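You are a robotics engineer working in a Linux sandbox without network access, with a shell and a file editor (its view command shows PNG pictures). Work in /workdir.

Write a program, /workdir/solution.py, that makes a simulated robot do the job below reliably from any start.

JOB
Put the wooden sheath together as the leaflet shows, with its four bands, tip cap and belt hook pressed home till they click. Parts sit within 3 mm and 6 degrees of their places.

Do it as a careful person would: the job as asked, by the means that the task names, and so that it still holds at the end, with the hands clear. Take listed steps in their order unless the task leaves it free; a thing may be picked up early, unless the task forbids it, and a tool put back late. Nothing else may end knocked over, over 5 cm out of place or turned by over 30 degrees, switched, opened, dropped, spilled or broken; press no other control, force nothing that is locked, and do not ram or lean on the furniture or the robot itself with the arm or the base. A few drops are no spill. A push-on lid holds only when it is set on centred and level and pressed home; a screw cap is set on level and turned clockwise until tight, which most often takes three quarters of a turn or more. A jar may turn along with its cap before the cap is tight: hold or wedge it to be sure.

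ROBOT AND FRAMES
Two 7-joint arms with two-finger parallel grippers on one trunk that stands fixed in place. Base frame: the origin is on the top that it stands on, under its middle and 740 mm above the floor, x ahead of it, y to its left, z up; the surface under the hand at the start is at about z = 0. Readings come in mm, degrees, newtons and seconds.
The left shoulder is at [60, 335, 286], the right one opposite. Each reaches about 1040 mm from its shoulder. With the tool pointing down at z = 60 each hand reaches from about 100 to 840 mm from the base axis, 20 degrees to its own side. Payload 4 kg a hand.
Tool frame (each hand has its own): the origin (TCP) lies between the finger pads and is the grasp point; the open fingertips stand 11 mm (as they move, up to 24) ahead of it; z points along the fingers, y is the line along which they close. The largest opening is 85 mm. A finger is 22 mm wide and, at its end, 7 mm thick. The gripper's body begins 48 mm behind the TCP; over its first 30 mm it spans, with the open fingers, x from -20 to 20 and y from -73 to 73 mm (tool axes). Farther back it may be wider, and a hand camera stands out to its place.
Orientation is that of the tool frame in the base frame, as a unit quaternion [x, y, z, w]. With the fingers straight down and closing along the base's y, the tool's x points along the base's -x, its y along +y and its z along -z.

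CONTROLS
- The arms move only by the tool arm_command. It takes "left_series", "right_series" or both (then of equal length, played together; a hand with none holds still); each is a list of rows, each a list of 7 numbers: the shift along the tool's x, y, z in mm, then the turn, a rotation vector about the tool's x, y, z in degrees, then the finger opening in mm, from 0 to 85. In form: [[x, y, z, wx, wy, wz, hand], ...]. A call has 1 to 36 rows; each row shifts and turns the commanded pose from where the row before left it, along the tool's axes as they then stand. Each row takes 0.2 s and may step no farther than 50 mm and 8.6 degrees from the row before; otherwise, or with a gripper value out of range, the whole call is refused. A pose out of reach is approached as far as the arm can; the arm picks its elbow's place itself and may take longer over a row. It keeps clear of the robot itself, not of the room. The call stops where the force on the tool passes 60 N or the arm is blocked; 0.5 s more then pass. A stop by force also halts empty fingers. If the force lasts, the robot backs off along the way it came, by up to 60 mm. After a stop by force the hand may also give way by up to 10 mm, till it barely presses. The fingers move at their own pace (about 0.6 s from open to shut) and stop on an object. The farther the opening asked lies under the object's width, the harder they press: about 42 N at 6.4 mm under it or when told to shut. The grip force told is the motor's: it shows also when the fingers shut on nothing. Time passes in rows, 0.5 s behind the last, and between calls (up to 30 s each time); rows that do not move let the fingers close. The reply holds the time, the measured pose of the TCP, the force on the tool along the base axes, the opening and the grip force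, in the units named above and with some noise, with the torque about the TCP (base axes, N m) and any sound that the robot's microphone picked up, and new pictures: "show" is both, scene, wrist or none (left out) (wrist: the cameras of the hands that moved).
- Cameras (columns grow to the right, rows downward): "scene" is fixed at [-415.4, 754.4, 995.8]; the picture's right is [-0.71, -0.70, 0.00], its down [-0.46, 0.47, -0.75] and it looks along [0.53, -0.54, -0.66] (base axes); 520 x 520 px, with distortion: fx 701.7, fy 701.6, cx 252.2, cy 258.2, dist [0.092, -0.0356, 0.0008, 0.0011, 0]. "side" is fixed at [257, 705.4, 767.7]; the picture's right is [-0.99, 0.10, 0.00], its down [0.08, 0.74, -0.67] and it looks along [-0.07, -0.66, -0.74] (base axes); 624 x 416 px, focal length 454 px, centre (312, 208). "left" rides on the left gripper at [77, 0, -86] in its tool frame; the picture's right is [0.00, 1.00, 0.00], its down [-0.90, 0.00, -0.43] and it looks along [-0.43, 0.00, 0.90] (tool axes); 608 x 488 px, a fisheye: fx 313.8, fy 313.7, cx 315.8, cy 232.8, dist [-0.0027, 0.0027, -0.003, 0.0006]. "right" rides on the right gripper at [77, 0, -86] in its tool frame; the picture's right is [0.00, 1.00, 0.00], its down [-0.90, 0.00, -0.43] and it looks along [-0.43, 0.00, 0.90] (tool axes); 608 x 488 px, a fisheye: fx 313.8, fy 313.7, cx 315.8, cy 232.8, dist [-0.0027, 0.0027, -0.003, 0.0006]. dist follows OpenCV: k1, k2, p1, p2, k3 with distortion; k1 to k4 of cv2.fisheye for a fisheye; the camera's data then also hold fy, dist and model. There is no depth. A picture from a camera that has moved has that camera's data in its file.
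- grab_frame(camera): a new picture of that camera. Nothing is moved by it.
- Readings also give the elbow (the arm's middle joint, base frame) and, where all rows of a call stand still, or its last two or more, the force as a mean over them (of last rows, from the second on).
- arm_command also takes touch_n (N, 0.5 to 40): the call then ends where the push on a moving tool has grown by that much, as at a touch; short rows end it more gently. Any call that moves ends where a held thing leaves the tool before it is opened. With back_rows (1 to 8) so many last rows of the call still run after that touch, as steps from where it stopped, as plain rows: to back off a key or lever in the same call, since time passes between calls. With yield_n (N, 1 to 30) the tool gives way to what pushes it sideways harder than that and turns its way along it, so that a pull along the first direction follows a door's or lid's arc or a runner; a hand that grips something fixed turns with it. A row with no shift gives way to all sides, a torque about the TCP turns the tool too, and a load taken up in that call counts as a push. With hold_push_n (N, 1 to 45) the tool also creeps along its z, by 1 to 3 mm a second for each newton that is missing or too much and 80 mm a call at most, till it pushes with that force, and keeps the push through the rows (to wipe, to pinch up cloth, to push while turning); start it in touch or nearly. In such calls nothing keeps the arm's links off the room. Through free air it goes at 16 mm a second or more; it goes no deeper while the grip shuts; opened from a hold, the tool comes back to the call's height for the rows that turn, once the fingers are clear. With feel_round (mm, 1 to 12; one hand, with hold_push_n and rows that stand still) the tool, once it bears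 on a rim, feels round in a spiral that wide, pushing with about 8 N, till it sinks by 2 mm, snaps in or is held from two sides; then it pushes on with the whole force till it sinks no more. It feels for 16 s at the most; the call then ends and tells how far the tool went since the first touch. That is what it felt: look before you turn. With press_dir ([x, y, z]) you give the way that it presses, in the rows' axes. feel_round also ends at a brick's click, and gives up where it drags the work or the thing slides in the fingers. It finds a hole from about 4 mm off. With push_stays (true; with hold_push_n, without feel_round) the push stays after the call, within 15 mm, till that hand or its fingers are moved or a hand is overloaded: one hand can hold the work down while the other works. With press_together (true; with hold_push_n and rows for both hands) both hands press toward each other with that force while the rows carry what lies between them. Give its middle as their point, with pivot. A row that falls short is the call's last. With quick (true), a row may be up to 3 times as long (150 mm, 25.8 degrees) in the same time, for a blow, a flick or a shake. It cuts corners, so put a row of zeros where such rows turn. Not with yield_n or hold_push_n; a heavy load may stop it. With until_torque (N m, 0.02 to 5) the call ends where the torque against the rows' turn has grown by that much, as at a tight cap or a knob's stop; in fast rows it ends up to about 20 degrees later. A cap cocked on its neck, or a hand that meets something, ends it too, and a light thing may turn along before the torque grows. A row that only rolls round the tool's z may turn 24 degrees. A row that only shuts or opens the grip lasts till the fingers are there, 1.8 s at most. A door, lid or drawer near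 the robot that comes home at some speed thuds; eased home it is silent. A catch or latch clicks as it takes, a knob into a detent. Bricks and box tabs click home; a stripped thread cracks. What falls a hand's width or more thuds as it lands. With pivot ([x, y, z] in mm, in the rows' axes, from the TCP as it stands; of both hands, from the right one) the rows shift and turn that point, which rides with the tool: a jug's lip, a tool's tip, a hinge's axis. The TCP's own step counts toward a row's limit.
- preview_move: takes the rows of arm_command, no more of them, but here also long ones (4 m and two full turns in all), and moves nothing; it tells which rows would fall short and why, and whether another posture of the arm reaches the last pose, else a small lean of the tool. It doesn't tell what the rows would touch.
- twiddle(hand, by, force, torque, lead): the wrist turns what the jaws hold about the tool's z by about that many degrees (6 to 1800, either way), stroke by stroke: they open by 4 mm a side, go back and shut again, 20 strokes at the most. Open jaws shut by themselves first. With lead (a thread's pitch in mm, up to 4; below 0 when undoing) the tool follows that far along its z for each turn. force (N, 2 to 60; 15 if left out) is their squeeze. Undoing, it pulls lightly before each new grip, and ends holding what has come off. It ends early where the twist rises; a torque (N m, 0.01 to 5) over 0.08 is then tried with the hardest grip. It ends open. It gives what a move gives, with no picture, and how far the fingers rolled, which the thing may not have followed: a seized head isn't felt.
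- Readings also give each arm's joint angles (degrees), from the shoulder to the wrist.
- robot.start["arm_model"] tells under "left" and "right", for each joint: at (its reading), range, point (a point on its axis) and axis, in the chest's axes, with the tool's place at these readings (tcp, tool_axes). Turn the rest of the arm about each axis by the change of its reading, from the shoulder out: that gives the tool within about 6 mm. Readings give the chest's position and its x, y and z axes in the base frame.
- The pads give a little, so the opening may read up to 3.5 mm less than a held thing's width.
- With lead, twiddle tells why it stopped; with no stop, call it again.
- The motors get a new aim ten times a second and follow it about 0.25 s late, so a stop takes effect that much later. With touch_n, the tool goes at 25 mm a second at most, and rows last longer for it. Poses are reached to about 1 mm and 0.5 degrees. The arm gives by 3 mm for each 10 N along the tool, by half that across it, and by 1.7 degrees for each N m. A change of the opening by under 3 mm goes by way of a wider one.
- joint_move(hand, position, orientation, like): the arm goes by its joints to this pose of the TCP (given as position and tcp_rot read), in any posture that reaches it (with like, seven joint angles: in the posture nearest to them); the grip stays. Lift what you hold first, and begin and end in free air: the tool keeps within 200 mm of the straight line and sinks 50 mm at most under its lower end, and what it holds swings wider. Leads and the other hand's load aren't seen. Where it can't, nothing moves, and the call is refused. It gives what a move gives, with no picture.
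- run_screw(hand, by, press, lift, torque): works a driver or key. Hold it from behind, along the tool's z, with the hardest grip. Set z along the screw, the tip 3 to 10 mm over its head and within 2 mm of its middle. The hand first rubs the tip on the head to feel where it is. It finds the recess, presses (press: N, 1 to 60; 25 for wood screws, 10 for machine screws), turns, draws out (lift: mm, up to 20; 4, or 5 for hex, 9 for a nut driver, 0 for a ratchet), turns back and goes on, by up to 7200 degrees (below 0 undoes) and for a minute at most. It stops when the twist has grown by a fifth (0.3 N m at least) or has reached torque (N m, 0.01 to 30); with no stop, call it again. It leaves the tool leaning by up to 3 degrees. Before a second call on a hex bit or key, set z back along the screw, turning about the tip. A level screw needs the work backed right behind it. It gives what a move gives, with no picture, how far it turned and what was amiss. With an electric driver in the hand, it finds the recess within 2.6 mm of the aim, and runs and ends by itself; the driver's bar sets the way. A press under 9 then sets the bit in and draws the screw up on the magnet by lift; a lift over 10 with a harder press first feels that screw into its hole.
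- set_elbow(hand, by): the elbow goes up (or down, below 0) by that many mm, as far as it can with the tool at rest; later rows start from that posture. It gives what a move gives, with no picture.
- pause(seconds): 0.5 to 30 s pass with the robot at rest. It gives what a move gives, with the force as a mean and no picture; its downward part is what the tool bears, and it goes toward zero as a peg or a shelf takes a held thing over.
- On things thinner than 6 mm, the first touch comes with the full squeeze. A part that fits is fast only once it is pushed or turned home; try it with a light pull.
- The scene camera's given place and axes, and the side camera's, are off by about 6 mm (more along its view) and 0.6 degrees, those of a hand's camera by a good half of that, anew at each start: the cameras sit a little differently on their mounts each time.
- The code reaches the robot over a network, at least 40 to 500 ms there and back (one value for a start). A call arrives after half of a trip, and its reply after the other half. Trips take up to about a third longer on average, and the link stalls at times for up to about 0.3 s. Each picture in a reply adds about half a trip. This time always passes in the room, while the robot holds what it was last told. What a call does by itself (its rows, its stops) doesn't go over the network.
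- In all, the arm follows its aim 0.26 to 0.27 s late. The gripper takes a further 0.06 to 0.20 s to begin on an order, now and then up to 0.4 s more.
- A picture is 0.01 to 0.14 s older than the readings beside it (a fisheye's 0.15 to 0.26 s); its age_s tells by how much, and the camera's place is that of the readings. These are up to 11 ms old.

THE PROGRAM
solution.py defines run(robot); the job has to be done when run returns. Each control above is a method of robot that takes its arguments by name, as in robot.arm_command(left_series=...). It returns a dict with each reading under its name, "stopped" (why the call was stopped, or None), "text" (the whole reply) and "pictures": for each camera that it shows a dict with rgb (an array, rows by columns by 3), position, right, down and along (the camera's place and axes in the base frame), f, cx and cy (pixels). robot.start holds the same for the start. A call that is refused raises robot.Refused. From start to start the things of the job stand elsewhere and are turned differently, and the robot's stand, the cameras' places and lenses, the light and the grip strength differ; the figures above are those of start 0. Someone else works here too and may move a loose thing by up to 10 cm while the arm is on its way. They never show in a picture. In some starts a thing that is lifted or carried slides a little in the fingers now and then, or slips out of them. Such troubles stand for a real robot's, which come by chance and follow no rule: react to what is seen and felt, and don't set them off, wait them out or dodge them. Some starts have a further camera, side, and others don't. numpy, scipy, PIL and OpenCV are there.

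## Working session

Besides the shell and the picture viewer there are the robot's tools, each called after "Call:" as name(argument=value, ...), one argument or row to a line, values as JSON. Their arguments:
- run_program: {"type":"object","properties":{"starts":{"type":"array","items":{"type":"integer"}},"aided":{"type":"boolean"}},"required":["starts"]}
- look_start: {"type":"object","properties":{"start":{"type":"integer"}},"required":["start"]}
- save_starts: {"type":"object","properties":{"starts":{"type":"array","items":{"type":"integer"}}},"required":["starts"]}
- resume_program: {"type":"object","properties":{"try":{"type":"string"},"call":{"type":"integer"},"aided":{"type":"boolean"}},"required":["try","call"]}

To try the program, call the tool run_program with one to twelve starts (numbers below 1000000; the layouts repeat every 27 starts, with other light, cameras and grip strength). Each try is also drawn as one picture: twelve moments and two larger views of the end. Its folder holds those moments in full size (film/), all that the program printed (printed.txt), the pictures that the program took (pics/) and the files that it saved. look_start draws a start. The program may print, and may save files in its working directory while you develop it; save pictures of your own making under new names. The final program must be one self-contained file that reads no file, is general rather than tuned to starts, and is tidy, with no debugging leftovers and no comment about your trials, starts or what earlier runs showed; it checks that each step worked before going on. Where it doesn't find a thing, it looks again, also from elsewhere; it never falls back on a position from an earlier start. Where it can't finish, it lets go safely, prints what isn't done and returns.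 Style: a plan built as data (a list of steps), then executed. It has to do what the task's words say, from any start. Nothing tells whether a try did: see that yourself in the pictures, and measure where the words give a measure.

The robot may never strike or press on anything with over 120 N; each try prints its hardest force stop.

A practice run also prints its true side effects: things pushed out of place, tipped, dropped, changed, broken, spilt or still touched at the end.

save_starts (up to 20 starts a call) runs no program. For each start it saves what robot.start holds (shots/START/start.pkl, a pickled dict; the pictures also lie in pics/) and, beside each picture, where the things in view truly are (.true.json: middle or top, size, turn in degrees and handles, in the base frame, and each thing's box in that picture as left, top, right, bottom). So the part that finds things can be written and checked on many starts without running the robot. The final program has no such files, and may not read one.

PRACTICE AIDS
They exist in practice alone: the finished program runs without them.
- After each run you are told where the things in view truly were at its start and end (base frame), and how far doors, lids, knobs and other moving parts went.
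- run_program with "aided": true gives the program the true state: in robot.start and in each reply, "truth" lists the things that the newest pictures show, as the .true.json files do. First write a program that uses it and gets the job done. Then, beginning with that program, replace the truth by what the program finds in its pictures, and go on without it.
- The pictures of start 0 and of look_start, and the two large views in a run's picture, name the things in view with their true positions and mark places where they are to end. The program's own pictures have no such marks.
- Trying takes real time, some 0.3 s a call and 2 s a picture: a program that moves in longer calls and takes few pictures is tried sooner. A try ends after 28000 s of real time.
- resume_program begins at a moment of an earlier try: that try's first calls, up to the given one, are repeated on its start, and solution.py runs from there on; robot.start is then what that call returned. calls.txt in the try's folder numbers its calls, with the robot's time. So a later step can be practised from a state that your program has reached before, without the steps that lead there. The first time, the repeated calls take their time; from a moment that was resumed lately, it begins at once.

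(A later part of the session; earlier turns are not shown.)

```bash
cd /workdir; cat runs/045_start223/printed.txt; grep -n -i "stop\|block" runs/045_start223/calls.txt | head -30; echo ----; cat runs/045_start230/printed.txt; grep -n -i "stop\|block" runs/045_start230/calls.txt | head; head -5 runs/045_start223/calls.txt; wc -l runs/045_start223/calls.txt; cat src/50_arms.py
```

```text
slide band 2 on: the band 2 does not sit in the fingers as it should
slide band 4 on: the band 4 slipped out of the fingers
slide band 4 on: the band 4 slipped out of the fingers
slide band 4 on: the left arm was stopped on its way
slide band 4 on: the left arm was stopped on its way
slide band 4 on: the left arm was stopped on its way
slide band 4 on: the left arm was stopped on its way
slide band 4 on: the left arm was stopped on its way
slide band 4 on: the left arm was stopped on its way
The sheath is put together.
----
put peg 2 in: the peg is not where it was
slide band 3 on: the left hand was stopped
slide band 3 on: the band 3 is not where it was
The sheath is put together.
1 1.1 s preview_move
2 4.7 s arm_command
3 7.9 s arm_command
4 8.1 s preview_move
5 11.7 s arm_command
1470 runs/045_start223/calls.txt
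# ---------------------------------------------------------------- the arms and the room they have

UPPER_ARM, FOREARM, LINK_RADIUS = 421.0, 314.0, 55.0
SPAN = 256.0, 726.0         # how near to the shoulder and how far from it the wrist can be
TWIST_LIMIT = 152.0         # of the two rolling wrist joints together
USUAL_ANGLES = [0, 25, 0, 90, 0, 60, 0]
WIDE_OPEN = 85.0


def tips_ahead(opening):
    """How far the fingertips stand ahead of the TCP."""
    return np.sqrt(3600 - (opening / 2 - 5) ** 2) - 35.9


def grip_pose(point, yaw, lean, width, across=0.0):
    """The tool pose that brings the fingertips' edge, at across mm along the tool's x, to a point."""
    return shift(*point) @ pointing(yaw, lean) @ shift(-across, 0, -tips_ahead(width))


def finger_boxes(opening):
    tip, half = tips_ahead(opening), opening / 2
    one = [((-11, half, tip - 38), (11, half + 7, tip)),
           ((-11, half, tip - 44), (11, half + 13, tip - 6)),
           ((-15, half - 2, tip - 55), (15, half + 31, tip - 40))]
    return one + [((a[0], -b[1], a[2]), (b[0], -a[1], b[2])) for a, b in one]


def body_boxes(opening):
    half = 62 + 11 * opening / WIDE_OPEN
    return [((-20, -half, -95), (20, half, -48)), ((-56, -20, -122), (-30, 20, -84)),
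            ((37, -14, -130), (98, 14, -84)), ((30, -47, -170), (81, 47, -142)),
            ((-37, -37, -240), (37, 37, -100)), ((-48, -48, -355), (48, 48, -240))]


@functools.lru_cache(None)
def hand_skin(opening, closing_to):
    """Points on the fingers, all the way as they close, and points on the rest of the hand."""
    sweep = np.linspace(opening, closing_to, int(np.ceil(abs(opening - closing_to) / 24)) + 1)
    fingers = np.vstack([box_skin(*box, 7.5) for width in sweep for box in finger_boxes(width)])
    fingers = fingers[np.argsort(-fingers[:, 2])]
    fingers = fingers[np.unique((fingers / 3).round(), axis=0, return_index=True)[1]]
    body = np.vstack([box_skin(*box, 20 if box[0][2] > -150 else 40) for box in body_boxes(opening)])
    return fingers, body


def shoulder_of(side):
    return np.array([60.0, 335.0 * side, 286.0])


def elbow_of(side, tools, swivel):
    """Where the elbow is when it is swung outward by swivel degrees from its highest place."""
    line = wrist_of(tools) - shoulder_of(side)
    span, way = norm(line)[..., None], unit(line)
    level = unit(np.cross(UP, way))
    out = np.cross(way, level) * np.cos(np.radians(swivel)) + side * level * np.sin(np.radians(swivel))
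    along = (UPPER_ARM ** 2 - FOREARM ** 2 + span ** 2) / (2 * span)
    return shoulder_of(side) + way * along + out * np.sqrt(np.maximum(UPPER_ARM ** 2 - along ** 2, 0))


def posture(side, tools):
    """The wrist's distance from the shoulder, its bend and its twist."""
    wrist, ahead = wrist_of(tools), tools[..., :3, 2]
    forearm = unit(wrist - elbow_of(side, tools, 0))
    level = unit(np.cross(UP, wrist - shoulder_of(side)))
    carried = level - (dot(level, ahead) / (1 + dot(forearm, ahead)))[..., None] * (forearm + ahead)
    twist = np.arctan2(dot(carried, tools[..., :3, 0]), -dot(carried, tools[..., :3, 1]))
    bend = np.arccos(np.clip(dot(forearm, ahead), -1, 1))
    return norm(wrist - shoulder_of(side)), np.degrees(bend), np.degrees(twist)


def upper_arm_rise(side, tools):
    """The upper arm's angle above the level; near 90 the shoulder's joints line up and the elbow swings about."""
    line, upper = wrist_of(tools) - shoulder_of(side), elbow_of(side, tools, 0) - shoulder_of(side)
    return np.degrees(np.arctan2(upper[..., 2], dot(upper[..., :2], unit(line[..., :2]))))


def strain(side, tools):
    """Near 0 where the arm is at ease, growing toward its limits."""
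    span, bend, twist = posture(side, tools)
    return (np.maximum(0, SPAN[0] + 40 - span) / 40 + np.maximum(0, span - SPAN[1] + 40) / 40
            + np.maximum(0, 20 - bend) / 20 + (twist / TWIST_LIMIT) ** 4)


def own_stand():
    """The post in the robot's middle and the two arms' columns."""
    post = [prism(circle(50), 0, 50), corners((-110, -30, 0), (70, 30, 110)),
            prism(circle(22) - (3, 0), 0, 220), prism(circle(30) - (45, 0), 0, 900)]
    return post + [prism(circle(52) + (60, 335 * side), 0, 360) for side in (1, -1)]


class Room:
    """The heights of all that stands on the table, and the wall behind it."""

    CORNER, SIZE, MARGINS = np.array([-250.0, -750.0]), 1500, (1.5, 8.0)

    def __init__(self, solids, wall):
        self.wall_normal, self.wall_distance = wall
        self.heights = np.zeros((2, self.SIZE, self.SIZE), np.float32)
        for solid in sorted(solids + own_stand(), key=lambda s: s[:, 2].max()):
            for heights, margin in zip(self.heights, self.MARGINS):
                wider = (solid[:, None, :2] + circle(margin, 8)).reshape(-1, 2) - self.CORNER
                outline = cv2.convexHull((wider[:, ::-1] * 8).round().astype(np.int32))
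                cv2.fillConvexPoly(heights, outline, float(solid[:, 2].max()), shift=3)

    def gap(self, points, wide=True):
        """How far each set of points stays above everything."""
        cells = np.clip(points[..., :2] - self.CORNER + 0.5, 0, self.SIZE - 1).astype(np.int32)
        return (points[..., 2] - self.heights[int(wide)][cells[..., 0], cells[..., 1]]).min(-1)

    def wall_gap(self, points):
        return self.wall_distance - points @ self.wall_normal

    def in_reach(self, side, tools):
        span, bend, twist = posture(side, tools)
        behind_post = (wrist_of(tools)[..., 0] < 45) & (side * wrist_of(tools)[..., 1] < 0)
        return ((span > SPAN[0]) & (span < SPAN[1]) & (bend < 108) & (np.abs(twist) < TWIST_LIMIT) & ~behind_post
                & (upper_arm_rise(side, tools) < 78) & (self.wall_gap(elbow_of(side, tools, 22)) > LINK_RADIUS))

    def hand_gaps(self, tools, opening, closing_to):
        """The fingers' height above things with the narrow and the wide margin, and the body's."""
        fingers, body = (placed(tools, skin) for skin in hand_skin(round(opening), round(closing_to)))
        free = np.minimum(self.wall_gap(body).min(-1), self.wall_gap(fingers).min(-1)) > 15
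        return self.gap(fingers, wide=False), self.gap(fingers), np.where(free, self.gap(body), -1.0)


def link_line(a, b, count=8):
    return a[..., None, :] + (b - a)[..., None, :] * np.linspace(0, 1, count)[:, None]


class Arm:
    """Another arm as an obstacle."""

    def __init__(self, side, tool, opening, elbow=None):
        elbow = elbow_of(side, tool, 15) if elbow is None else elbow
        self.hand = cKDTree(placed(tool, np.vstack(hand_skin(round(opening), round(opening)))))
        self.links = cKDTree(np.vstack([link_line(shoulder_of(side), elbow, 16), link_line(elbow, wrist_of(tool), 12)]))

    def gap(self, side, tools, opening):
        """How near an arm with these tool poses comes to this one."""
        def nearest(tree, points):
            return np.minimum(tree.query(points, distance_upper_bound=200)[0].min(-1), 200)

        fingers, body = hand_skin(round(opening), round(opening))
        skin = placed(tools, np.vstack([fingers[::6], body[::2]]))
        elbows = elbow_of(side, tools, 15)
        links = np.concatenate([link_line(shoulder_of(side), elbows), link_line(elbows, wrist_of(tools))], -2)
        return np.min([nearest(self.hand, skin), nearest(self.links, skin) - LINK_RADIUS,
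                       nearest(self.hand, links) - LINK_RADIUS, nearest(self.links, links) - 2 * LINK_RADIUS], 0)


def sketch_ways(side, start, goal):
    """Ways from one tool pose to another, as stances: up, across and down. The lowest and straightest come first."""
    first, last = to_stance(start), to_stance(goal)
    short = wrap(last[3] - first[3])
    chance = np.random.default_rng(0)
    detours = [None, (400, 60 * side, 0.5), (420, 260 * side, 0.5), (540, 0, 0.5), (330, -100 * side, 0.5), (290, 570 * side, 0.3)]
    detours += [(chance.uniform(200, 600), side * chance.uniform(-200, 450), chance.uniform()) for _ in range(25)]
    for detour in detours:
        for level, swing in itertools.product((0, 75, 110, 160, 230, 310, 380), (short, short - 360 * np.sign(short))):
            end = np.r_[last[:3], first[3] + swing, last[4:]]
            across = [np.r_[s[:2], max(s[2], level), s[3:]] for s in (first, end)]
            if detour:
                part_way = across[0] + (across[1] - across[0]) * detour[2]
                across.insert(1, np.r_[detour[:2], part_way[2:4], 0, 0])
            if level == 0 or level > min(first[2], last[2]):
                yield [first, *across, end]


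def free_ways(room, other, side, start, goal, opening, load=None, headroom=18.0):
    """Those of the ways on which the arm stays in its range and clear of everything."""
    at_start, at_goal = other.gap(side, np.array([start, goal]), opening)
    arm_gap = min(at_start - 4, max(at_goal - 4, 4), 25)
    for way in sketch_ways(side, start, goal):
        whole = np.vstack([[start], blend(way, 25, 8)])
        span, bend, twist = posture(side, whole)
        elbow_gap, rise = room.wall_gap(elbow_of(side, whole, 22)), upper_arm_rise(side, whole)
        limits = [(np.abs(twist), TWIST_LIMIT + 8), (-span, 4 - SPAN[0]), (span, SPAN[1] + 4), (bend, 112),
                  (-elbow_gap, -LINK_RADIUS), (rise, 83)]
        if np.abs(np.diff(twist)).max() > 90 or any(value.max() > max(limit, value[0] + 3) for value, limit in limits):
            continue
        high = blend([way[1], *way[1:-1]], 14, 5)
        _, fingers, body = room.hand_gaps(high, opening, opening)
        if fingers.min() < headroom or body.min() < headroom / 2:
            continue
        if load is not None and room.gap(placed(high, load)).min() < headroom / 2:
            continue
        if other.gap(side, whole, opening).min() > arm_gap:
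            yield way


# ---------------------------------------------------------------- driving the robot

class Hand:
    """One hand: its readings, its moves and its pictures."""

    def __init__(self, rig, name, side):
        self.rig, self.name, self.side = rig, name, side
        self.opening = WIDE_OPEN
        self.mount = inverse(self.tool) @ View(rig.reply["pictures"][name]).pose      # the camera in the tool's frame
        self.load = None                        # the thing in the fingers
        self.grasp, self.gripped = None, 0.0    # how they took it, and how wide it was then

    def reading(self, what):
        return np.array(self.rig.reply[f"{self.name}_{what}"], float)

    @property
    def tool(self):
        pose = shift(*self.reading("position"))
        pose[:3, :3] = Rotation.from_quat(self.reading("tcp_rot")).as_matrix()
        return pose

    pose = tool

    @property
    def width(self):
        return float(self.reading("gripper_width"))

    @property
    def other(self):
        return next(hand for hand in self.rig.hands if hand is not self)

    def has_load(self):
        return self.load is not None and self.width > self.gripped - 2.5

    def as_obstacle(self):
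        return Arm(self.side, self.tool, self.width, self.reading("elbow"))

    def rows(self, tools):
        steps = inverse(np.vstack([[self.tool], tools[:-1]])) @ tools
        return [[*map(float, to_six(step)), float(self.opening)] for step in steps]

    def line_to(self, goal, step=25.0):
        first, last = to_stance(self.tool), to_stance(goal)
        last[3] = first[3] + wrap(last[3] - first[3])
        return blend([first, last], step, 6)

    def move(self, goal, step=25.0, **how):
        """Go straight to a tool pose; tells whether the move was stopped."""
        return self.rig.play({self: self.line_to(goal, step)}, **how)

    def rise(self, by, step=25.0, **how):
        return self.move(shift(z=by) @ self.tool, step, **how)

    def settle(self, goal, within=0.4, step=25.0):
        """Go to a tool pose and take out what is left of the error; the arm's joints stick a little, so it may take some goes."""
        aim = goal
        for goes in range(8):
            if self.move(aim, step, still=1):
                raise Trouble(f"the {self.name} hand was stopped")
            error = to_six(inverse(self.tool) @ goal)
            if norm(error[:3] * (1, 1, 0.6)) < within + 0.07 * goes and norm(error[3:]) < 0.6:
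                return
            aim = self.tool @ from_six(0.7 * error)
        if norm(error[:3]) > 2.5:
            raise Trouble(f"the {self.name} hand fell short of its aim")

    def ease(self):
        """Give way to what pushes on the hand, till hardly any force is left."""
        self.move(self.tool, still=2)
        for _ in range(4):
            force = self.reading("mean force")
            if norm(force) < 1.6:
                return
            self.move(shift(*0.6 * force) @ self.tool, 1.0, still=3)

    def grip(self, *openings):
        """Bring the fingers to some openings, one after the other."""
        self.opening = openings[-1]
        self.rig.send({self: [[0.0] * 6 + [float(opening)] for opening in np.repeat([*openings, self.opening], 2)]})

    def is_wound(self):
        """Whether the shoulder or the wrist has flipped over, which leaves the arm little room to move."""
        angles = self.reading("joint angles")
        return angles[1] < -5 or np.abs(angles[[0, 2, 4]]).max() > 125

    def swing_to(self, tool):
        """Go to a tool pose by the joints, into the arm's usual posture."""
        self.rig.take(self.rig.robot.joint_move(hand=self.name, position=tool[:3, 3].tolist(), like=USUAL_ANGLES,
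                                                orientation=Rotation.from_matrix(tool[:3, :3]).as_quat().tolist()))

    def can_follow(self, way):
        tools = blend(way, 60, 20)
        tools = tools[np.unique(np.linspace(0, len(tools) - 1, 36).round().astype(int))]
        return "fall short" not in self.rig.robot.preview_move(**{f"{self.name}_series": self.rows(tools)})["text"]

    def follow(self, way, room):
        """Drive along a way, in legs between which the elbow is kept up and off the wall; tells if it arrived."""
        tools = blend(way, 28 if self.load else 45, 8)
        leg = 6 if room.wall_gap(shoulder_of(self.side)) < 250 else 14
        for i in range(0, len(tools), leg):
            if self.rig.play({self: tools[i:i + leg]}, still=int(i + leg >= len(tools))):
                self.rig.check_loads()
                raise Trouble(f"the {self.name} arm was stopped on its way")
            self.tuck_elbow(room)
            if norm(self.tool[:3, 3] - tools[i:i + leg][-1, :3, 3]) > 8:
                return False
        return True

    def tuck_elbow(self, room):
        elbow = self.reading("elbow")
        below = elbow_of(self.side, self.tool, 0)[2] - elbow[2]
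        if below > (10 if room.wall_gap(elbow) < LINK_RADIUS + 70 else 40):
            self.rig.take(self.rig.robot.set_elbow(hand=self.name, by=float(below)))

    def picture(self):
        return View(self.rig.robot.grab_frame(camera=self.name)["pictures"][self.name], self)


class Rig:
    """The robot: both hands, its newest readings and what it has heard."""

    def __init__(self, robot):
        self.robot, self.reply = robot, robot.start
        self.clicks = self.pops = 0         # how often a part was heard to snap home, and to come loose
        self.hands = Hand(self, "left", 1), Hand(self, "right", -1)

    def take(self, reply):
        self.reply = reply
        heard = " ".join(re.findall(r"heard:(.*)", reply["text"]))
        self.clicks, self.pops = self.clicks + heard.count("snap"), self.pops + heard.count("pop")
        return reply["stopped"]

    def check_loads(self):
        for hand in self.hands:
            if hand.load and not hand.has_load():
                raise Trouble(f"the {hand.load.shape.name} slipped out of the fingers")

    def send(self, rows, **how):
        """Run some hands' rows, together; tells why they were stopped, if they were."""
        for i in range(0, max(map(len, rows.values())), 36):
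            stopped = self.take(self.robot.arm_command(**{f"{hand.name}_series": rows[hand][i:i + 36] for hand in rows}, **how))
            if stopped:
                return stopped
        return None

    def play(self, ways, still=0, **how):
        """Move hands through tool poses, and then hold them still for some rows."""
        return self.send({hand: hand.rows(tools) + [[0.0] * 6 + [float(hand.opening)]] * still for hand, tools in ways.items()}, **how)
```

```bash
cd /workdir; ls runs/045_start223 runs/045_start223/film; ls runs/045_start223/pics | grep png | wc -l; ls runs/045_start223/pics | grep png | tr '\n' ' '; echo; awk '{print $1,$2,$4}' runs/045_start223/calls.txt | awk '{printf "%s:%s:%s ", $1,$2,substr($3,1,3)} NR%14==0{print ""}' | sed -n 45,90p; ls runs | grep 045
```

```text
runs/045_start223:
calls.txt
film
film.png
pics
printed.txt
solution.py

runs/045_start223/film:
00_0s.png
01_57s.png
02_140s.png
03_227s.png
04_353s.png
05_666s.png
06_822s.png
07_1125s.png
08_1385s.png
09_1706s.png
10_2331s.png
11_2519s.png
183
000_left.png 000_right.png 000_scene.png 000_side.png 012_left.png 021_right.png 026_right.png 029_right.png 033_right.png 042_left.png 045_left.png 049_left.png 052_left.png 057_left.png 061_left.png 064_left.png 073_right.png 077_right.png 081_right.png 085_right.png 091_right.png 094_right.png 098_right.png 1021_left.png 1024_left.png 1048_left.png 1051_left.png 1054_left.png 1059_left.png 105_right.png 1062_left.png 1066_left.png 1090_left.png 1115_left.png 1123_right.png 1127_right.png 1130_right.png 1133_right.png 1140_left.png 1143_left.png 1146_left.png 1149_left.png 114_left.png 1153_left.png 1156_left.png 1160_left.png 1167_right.png 1170_right.png 1173_right.png 1177_right.png 117_left.png 1182_right.png 1187_right.png 1190_right.png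 1193_right.png 1196_right.png 1200_right.png 1204_right.png 1208_right.png 120_left.png 1212_right.png 1215_right.png 1218_right.png 1225_left.png 124_left.png 1251_left.png 1255_left.png 1283_left.png 1286_left.png 1309_left.png 132_right.png 1330_left.png 1351_left.png 1368_right.png 1378_right.png 1379_left.png 137_right.png 1401_right.png 1405_right.png 140_right.png 1428_left.png 1444_right.png 1453_right.png 1454_left.png 1479_right.png 147_right.png 1483_right.png 150_right.png 1515_left.png 1527_left.png 1541_left.png 154_right.png 157_right.png 162_right.png 173_right.png 183_right.png 194_right.png 208_right.png 220_right.png 237_left.png 249_left.png 262_left.png 267_left.png 277_left.png 288_left.png 292_left.png 297_left.png 318_left.png 327_right.png 354_left.png 368_right.png 379_right.png 380_left.png 403_right.png 408_right.png 447_left.png 453_right.png 477_left.png 493_right.png 504_right.png 505_left.png 529_left.png 532_left.png 536_left.png 539_left.png 542_left.png 558_right.png 568_right.png 569_left.png 593_right.png 597_right.png 616_right.png 621_right.png 647_left.png 666_right.png 675_right.png 676_left.png 696_right.png 703_left.png 722_left.png 740_left.png 743_left.png 746_left.png 750_left.png 754_left.png 758_left.png 781_left.png 804_left.png 823_left.png 841_left.png 844_left.png 847_left.png 852_left.png 856_left.png 860_left.png 888_left.png 895_right.png 898_right.png 901_right.png 904_right.png 911_left.png 914_left.png 919_left.png 922_left.png 926_left.png 929_left.png 933_left.png 940_right.png 943_right.png 946_right.png 950_right.png 953_right.png 957_right.png 960_right.png 963_right.png 966_right.png 969_right.png 974_right.png 978_right.png 982_right.png 985_right.png 988_right.png 995_left.png 
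617:1048.2:arm 618:1051.0:arm 619:1051.3:gra 620:1051.6:gra 621:1053.2:arm 622:1054.6:arm 623:1055.7:arm 624:1061.3:arm 625:1062.7:arm 626:1064.5:arm 627:1068.4:arm 628:1071.6:arm 629:1074.1:arm 630:1075.9:arm 
631:1078.9:arm 632:1080.6:arm 633:1080.9:pre 634:1084.5:arm 635:1085.8:arm 636:1086.1:pre 637:1090.1:arm 638:1091.9:arm 639:1092.1:gra 640:1093.4:pre 641:1097.0:arm 642:1098.4:arm 643:1098.6:pre 644:1103.0:arm 
645:1105.5:arm 646:1105.8:gra 647:1108.7:arm 648:1109.9:arm 649:1111.3:arm 650:1112.5:arm 651:1114.2:arm 652:1115.4:arm 653:1117.2:arm 654:1117.4:pre 655:1121.0:arm 656:1122.6:arm 657:1125.0:arm 658:1126.1:arm 
659:1128.2:arm 660:1131.2:arm 661:1132.8:arm 662:1133.2:pre 663:1135.6:arm 664:1135.8:gra 665:1138.0:arm 666:1139.1:arm 667:1140.5:arm 668:1141.7:arm 669:1142.9:arm 670:1144.7:arm 671:1146.1:arm 672:1147.8:arm 
673:1148.1:pre 674:1151.1:arm 675:1152.7:arm 676:1154.7:arm 677:1155.6:arm 678:1157.2:arm 679:1158.2:arm 680:1158.5:pre 681:1161.2:arm 682:1161.5:gra 683:1161.9:pre 684:1163.9:arm 685:1164.2:gra 686:1164.6:pre 
687:1167.1:arm 688:1167.4:gra 689:1167.9:pre 690:1171.5:arm 691:1174.3:arm 692:1174.5:gra 693:1175.1:pre 694:1178.6:arm 695:1180.2:arm 696:1180.4:gra 697:1181.7:pre 698:1185.0:arm 699:1185.2:gra 700:1187.3:arm 
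701:1188.5:arm 702:1189.9:arm 703:1191.1:arm 704:1192.3:arm 705:1193.5:arm 706:1195.5:arm 707:1196.7:arm 708:1198.5:arm 709:1198.8:pre 710:1202.3:arm 711:1205.9:arm 712:1208.7:arm 713:1211.1:arm 714:1212.3:arm 
715:1213.9:arm 716:1217.1:arm 717:1218.7:arm 718:1219.8:pre 719:1223.5:arm 720:1227.2:arm 721:1229.8:arm 722:1230.0:gra 723:1232.1:arm 724:1233.3:arm 725:1234.7:arm 726:1235.9:arm 727:1237.9:arm 728:1239.2:arm 
729:1241.1:arm 730:1241.3:pre 731:1244.9:arm 732:1248.8:arm 733:1252.4:arm 734:1255.6:arm 735:1258.1:arm 736:1259.3:arm 737:1261.3:arm 738:1264.7:arm 739:1266.3:arm 740:1267.3:pre 741:1270.9:arm 742:1273.7:arm 
743:1277.3:set 744:1277.6:gra 745:1279.7:arm 746:1280.8:arm 747:1282.3:arm 748:1283.4:arm 749:1285.2:arm 750:1286.4:arm 751:1288.2:arm 752:1288.5:pre 753:1292.3:arm 754:1294.2:arm 755:1296.6:arm 756:1297.7:arm 
757:1300.3:arm 758:1303.2:arm 759:1304.8:arm 760:1305.2:pre 761:1309.1:arm 762:1310.5:arm 763:1310.8:gra 764:1312.8:arm 765:1314.0:arm 766:1315.4:arm 767:1316.6:arm 768:1318.6:arm 769:1319.8:arm 770:1321.6:arm 
771:1321.8:pre 772:1324.2:arm 773:1325.8:arm 774:1327.8:arm 775:1328.8:arm 776:1330.4:arm 777:1331.4:arm 778:1331.7:pre 779:1334.4:arm 780:1334.7:gra 781:1335.1:pre 782:1337.1:arm 783:1337.3:gra 784:1337.8:pre 
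785:1340.6:arm 786:1340.8:gra 787:1341.3:pre 788:1345.0:arm 789:1347.3:set 790:1349.3:arm 791:1349.6:gra 792:1350.1:pre 793:1353.7:arm 794:1355.1:arm 795:1355.3:gra 796:1356.5:pre 797:1360.3:arm 798:1361.5:arm 
799:1361.7:gra 800:1363.8:arm 801:1365.0:arm 802:1366.2:arm 803:1367.5:arm 804:1368.7:arm 805:1370.5:arm 806:1371.7:arm 807:1373.5:arm 808:1373.7:pre 809:1377.3:arm 810:1382.0:arm 811:1383.5:arm 812:1385.1:arm 
813:1386.1:arm 814:1386.4:pre 815:1390.0:arm 816:1393.5:arm 817:1395.7:arm 818:1398.2:arm 819:1399.4:arm 820:1401.2:arm 821:1404.6:arm 822:1406.2:arm 823:1406.5:pre 824:1410.6:arm 825:1412.6:arm 826:1412.8:gra 
827:1413.5:pre 828:1417.1:arm 829:1419.1:arm 830:1419.4:pre 831:1423.1:arm 832:1425.9:arm 833:1426.1:gra 834:1426.5:pre 835:1429.1:arm 836:1429.4:gra 837:1429.8:pre 838:1432.3:arm 839:1432.6:gra 840:1433.0:pre 
841:1436.0:arm 842:1436.2:gra 843:1436.6:pre 844:1440.1:arm 845:1443.9:arm 846:1444.2:pre 847:1448.6:arm 848:1452.2:arm 849:1452.4:gra 850:1452.8:pre 851:1455.2:arm 852:1455.5:gra 853:1455.9:pre 854:1459.3:arm 
855:1461.4:set 856:1461.6:gra 857:1462.0:pre 858:1465.0:arm 859:1465.3:gra 860:1465.7:pre 861:1469.5:arm 862:1471.9:arm 863:1472.1:gra 864:1472.5:pre 865:1475.9:arm 866:1476.2:gra 867:1476.5:pre 868:1479.5:arm 
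869:1481.6:set 870:1481.9:gra 871:1483.0:pre 872:1487.3:arm 873:1489.3:arm 874:1489.6:pre 875:1493.2:arm 876:1494.6:arm 877:1494.9:gra 878:1495.3:pre 879:1498.7:arm 880:1498.9:gra 881:1499.3:pre 882:1502.3:arm 
883:1502.5:gra 884:1503.0:pre 885:1506.5:arm 886:1507.9:arm 887:1508.2:gra 888:1508.5:pre 889:1511.9:arm 890:1512.1:gra 891:1513.8:pre 892:1517.4:arm 893:1520.6:arm 894:1520.9:gra 895:1522.8:pre 896:1524.8:arm 
897:1525.0:gra 898:1525.8:pre 899:1527.5:arm 900:1527.7:gra 901:1528.5:pre 902:1530.7:arm 903:1530.9:gra 904:1531.8:pre 905:1535.6:arm 906:1535.8:gra 907:1536.8:pre 908:1541.2:arm 909:1544.1:arm 910:1544.4:gra 
911:1545.5:pre 912:1549.7:arm 913:1552.1:arm 914:1552.3:gra 915:1553.2:pre 916:1556.7:arm 917:1559.5:arm 918:1559.8:gra 919:1560.5:pre 920:1563.9:arm 921:1564.2:gra 922:1564.8:pre 923:1566.4:arm 924:1566.7:gra 
925:1567.9:pre 926:1571.5:arm 927:1572.9:arm 928:1573.1:pre 929:1577.9:arm 930:1579.1:arm 931:1579.3:gra 932:1581.5:arm 933:1582.6:arm 934:1584.0:arm 935:1585.2:arm 936:1587.2:arm 937:1588.4:arm 938:1591.1:arm 
939:1591.3:pre 940:1594.9:arm 941:1598.8:arm 942:1600.4:arm 943:1602.0:arm 944:1602.9:arm 945:1603.2:pre 946:1606.8:arm 947:1610.6:arm 948:1611.8:arm 949:1614.2:arm 950:1615.4:arm 951:1617.3:arm 952:1620.3:arm 
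953:1621.8:arm 954:1622.1:pre 955:1626.1:arm 956:1626.3:gra 957:1627.7:pre 958:1631.7:arm 959:1631.9:gra 960:1634.1:arm 961:1635.3:arm 962:1636.7:arm 963:1637.9:arm 964:1639.6:arm 965:1640.8:arm 966:1642.6:arm 
967:1642.8:pre 968:1646.5:arm 969:1651.0:arm 970:1652.6:arm 971:1654.2:arm 972:1655.2:arm 973:1655.5:pre 974:1659.0:arm 975:1662.6:arm 976:1665.0:arm 977:1667.5:arm 978:1668.7:arm 979:1671.9:arm 980:1673.5:arm 
981:1673.8:pre 982:1676.5:arm 983:1676.8:gra 984:1677.2:pre 985:1679.6:arm 986:1679.8:gra 987:1680.2:pre 988:1682.4:arm 989:1682.7:gra 990:1683.2:pre 991:1686.8:arm 992:1688.6:arm 993:1690.5:set 994:1690.7:gra 
995:1691.3:pre 996:1695.0:arm 997:1695.3:gra 998:1696.6:pre 999:1700.6:arm 1000:1703.8:arm 1001:1704.0:gra 1002:1706.1:arm 1003:1707.3:arm 1004:1708.5:arm 1005:1709.8:arm 1006:1711.0:arm 1007:1712.2:arm 1008:1713.4:arm 
1009:1715.3:arm 1010:1716.5:arm 1011:1718.3:arm 1012:1718.6:pre 1013:1722.2:arm 1014:1725.9:arm 1015:1728.0:arm 1016:1730.4:arm 1017:1731.6:arm 1018:1734.1:arm 1019:1737.0:arm 1020:1738.7:arm 1021:1739.7:pre 1022:1743.3:arm 
1023:1746.9:arm 1024:1747.2:gra 1025:1749.3:arm 1026:1750.5:arm 1027:1751.8:arm 1028:1753.0:arm 1029:1755.0:arm 1030:1756.2:arm 1031:1758.0:arm 1032:1758.3:pre 1033:1762.0:arm 1034:1765.1:arm 1035:1766.7:arm 1036:1768.3:arm 
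1037:1769.3:arm 1038:1769.5:pre 1039:1773.3:arm 1040:1775.0:arm 1041:1777.5:arm 1042:1778.7:arm 1043:1780.8:arm 1044:1784.0:arm 1045:1785.6:arm 1046:1785.9:pre 1047:1790.3:arm 1048:1791.8:arm 1049:1792.1:gra 1050:1792.5:pre 
1051:1796.9:arm 1052:1798.7:arm 1053:1799.0:pre 1054:1802.7:arm 1055:1805.5:arm 1056:1805.7:gra 1057:1806.1:pre 1058:1809.8:arm 1059:1811.8:arm 1060:1812.0:gra 1061:1812.4:pre 1062:1815.0:arm 1063:1815.2:gra 1064:1815.6:pre 
1065:1818.6:arm 1066:1818.9:gra 1067:1819.3:pre 1068:1822.9:arm 1069:1826.6:arm 1070:1826.9:pre 1071:1831.3:arm 1072:1834.8:arm 1073:1835.1:gra 1074:1835.5:pre 1075:1837.9:arm 1076:1838.1:gra 1077:1838.5:pre 1078:1841.9:arm 
1079:1842.1:gra 1080:1842.5:pre 1081:1845.5:arm 1082:1845.8:gra 1083:1846.2:pre 1084:1849.8:arm 1085:1852.2:arm 1086:1852.5:gra 1087:1852.9:pre 1088:1856.2:arm 1089:1856.5:gra 1090:1856.9:pre 1091:1859.9:arm 1092:1862.1:set 
1093:1862.4:gra 1094:1863.4:pre 1095:1867.1:arm 1096:1868.2:arm 1097:1868.5:pre 1098:1872.2:arm 1099:1873.6:arm 1100:1873.8:gra 1101:1874.2:pre 1102:1877.6:arm 1103:1877.8:gra 1104:1878.2:pre 1105:1881.2:arm 1106:1881.5:gra 
1107:1881.9:pre 1108:1885.5:arm 1109:1886.8:arm 1110:1887.1:gra 1111:1887.5:pre 1112:1890.9:arm 1113:1893.1:set 1114:1893.3:gra 1115:1895.0:pre 1116:1898.5:arm 1117:1901.7:arm 1118:1904.1:set 1119:1904.3:gra 1120:1906.2:pre 
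1121:1908.3:arm 1122:1908.6:gra 1123:1909.5:pre 1124:1911.2:arm 1125:1911.5:gra 1126:1912.2:pre 1127:1914.2:arm 1128:1914.5:gra 1129:1915.3:pre 1130:1918.8:arm 1131:1920.6:arm 1132:1920.9:gra 1133:1921.7:pre 1134:1926.2:arm 
1135:1929.2:arm 1136:1929.4:gra 1137:1930.5:pre 1138:1935.3:arm 1139:1937.7:arm 1140:1937.9:gra 1141:1938.8:pre 1142:1942.3:arm 1143:1945.9:arm 1144:1946.1:gra 1145:1946.8:pre 1146:1950.2:arm 1147:1950.5:gra 1148:1951.1:pre 
1149:1952.7:arm 1150:1952.9:gra 1151:1954.3:pre 1152:1957.9:arm 1153:1959.3:arm 1154:1959.6:pre 1155:1963.5:arm 1156:1966.3:arm 1157:1966.5:gra 1158:1968.6:arm 1159:1969.8:arm 1160:1971.1:arm 1161:1972.3:arm 1162:1974.1:arm 
1163:1975.3:arm 1164:1977.1:arm 1165:1977.3:pre 1166:1981.0:arm 1167:1984.2:arm 1168:1985.8:arm 1169:1987.4:arm 1170:1988.4:arm 1171:1988.7:pre 1172:1992.4:arm 1173:1994.4:arm 1174:1996.8:arm 1175:1998.0:arm 1176:2000.0:arm 
1177:2002.9:arm 1178:2004.5:arm 1179:2004.8:pre 1180:2008.4:arm 1181:2010.7:arm 1182:2011.0:gra 1183:2012.2:pre 1184:2016.0:arm 1185:2018.4:arm 1186:2018.6:gra 1187:2020.8:arm 1188:2022.0:arm 1189:2023.4:arm 1190:2024.6:arm 
1191:2025.8:arm 1192:2026.9:arm 1193:2028.9:arm 1194:2030.1:arm 1195:2031.9:arm 1196:2032.1:pre 1197:2035.9:arm 1198:2039.6:arm 1199:2041.2:arm 1200:2042.8:arm 1201:2043.8:arm 1202:2044.0:pre 1203:2047.8:arm 1204:2050.4:arm 
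1205:2052.9:arm 1206:2054.0:arm 1207:2055.2:arm 1208:2057.6:arm 1209:2060.6:arm 1210:2062.1:arm 1211:2062.4:pre 1212:2066.0:arm 1213:2068.4:arm 1214:2068.7:gra 1215:2069.9:pre 1216:2073.3:arm 1217:2073.5:gra 1218:2075.5:arm 
1219:2076.7:arm 1220:2077.9:arm 1221:2079.3:arm 1222:2080.5:arm 1223:2082.5:arm 1224:2083.9:arm 1225:2085.7:arm 1226:2085.9:pre 1227:2089.5:arm 1228:2093.2:arm 1229:2095.4:arm 1230:2097.9:arm 1231:2099.1:arm 1232:2101.0:arm 
1233:2104.2:arm 1234:2105.8:arm 1235:2106.8:pre 1236:2110.3:arm 1237:2114.1:arm 1238:2116.7:arm 1239:2116.9:gra 1240:2119.1:arm 1241:2120.3:arm 1242:2121.5:arm 1243:2122.8:arm 1244:2124.0:arm 1245:2125.2:arm 1246:2127.2:arm 
1247:2128.6:arm 1248:2130.4:arm 1249:2130.6:pre 1250:2134.2:arm 1251:2137.2:arm 1252:2139.6:arm 1253:2140.8:arm 1254:2142.8:arm 1255:2145.7:arm 1256:2147.3:arm 1257:2148.3:pre 1258:2151.9:arm 1259:2153.1:arm 1260:2153.3:gra 
045_start222
045_start223
045_start224
045_start225
045_start226
045_start227
045_start228
045_start229
045_start230
045_start231
045_start232
045_start233
```

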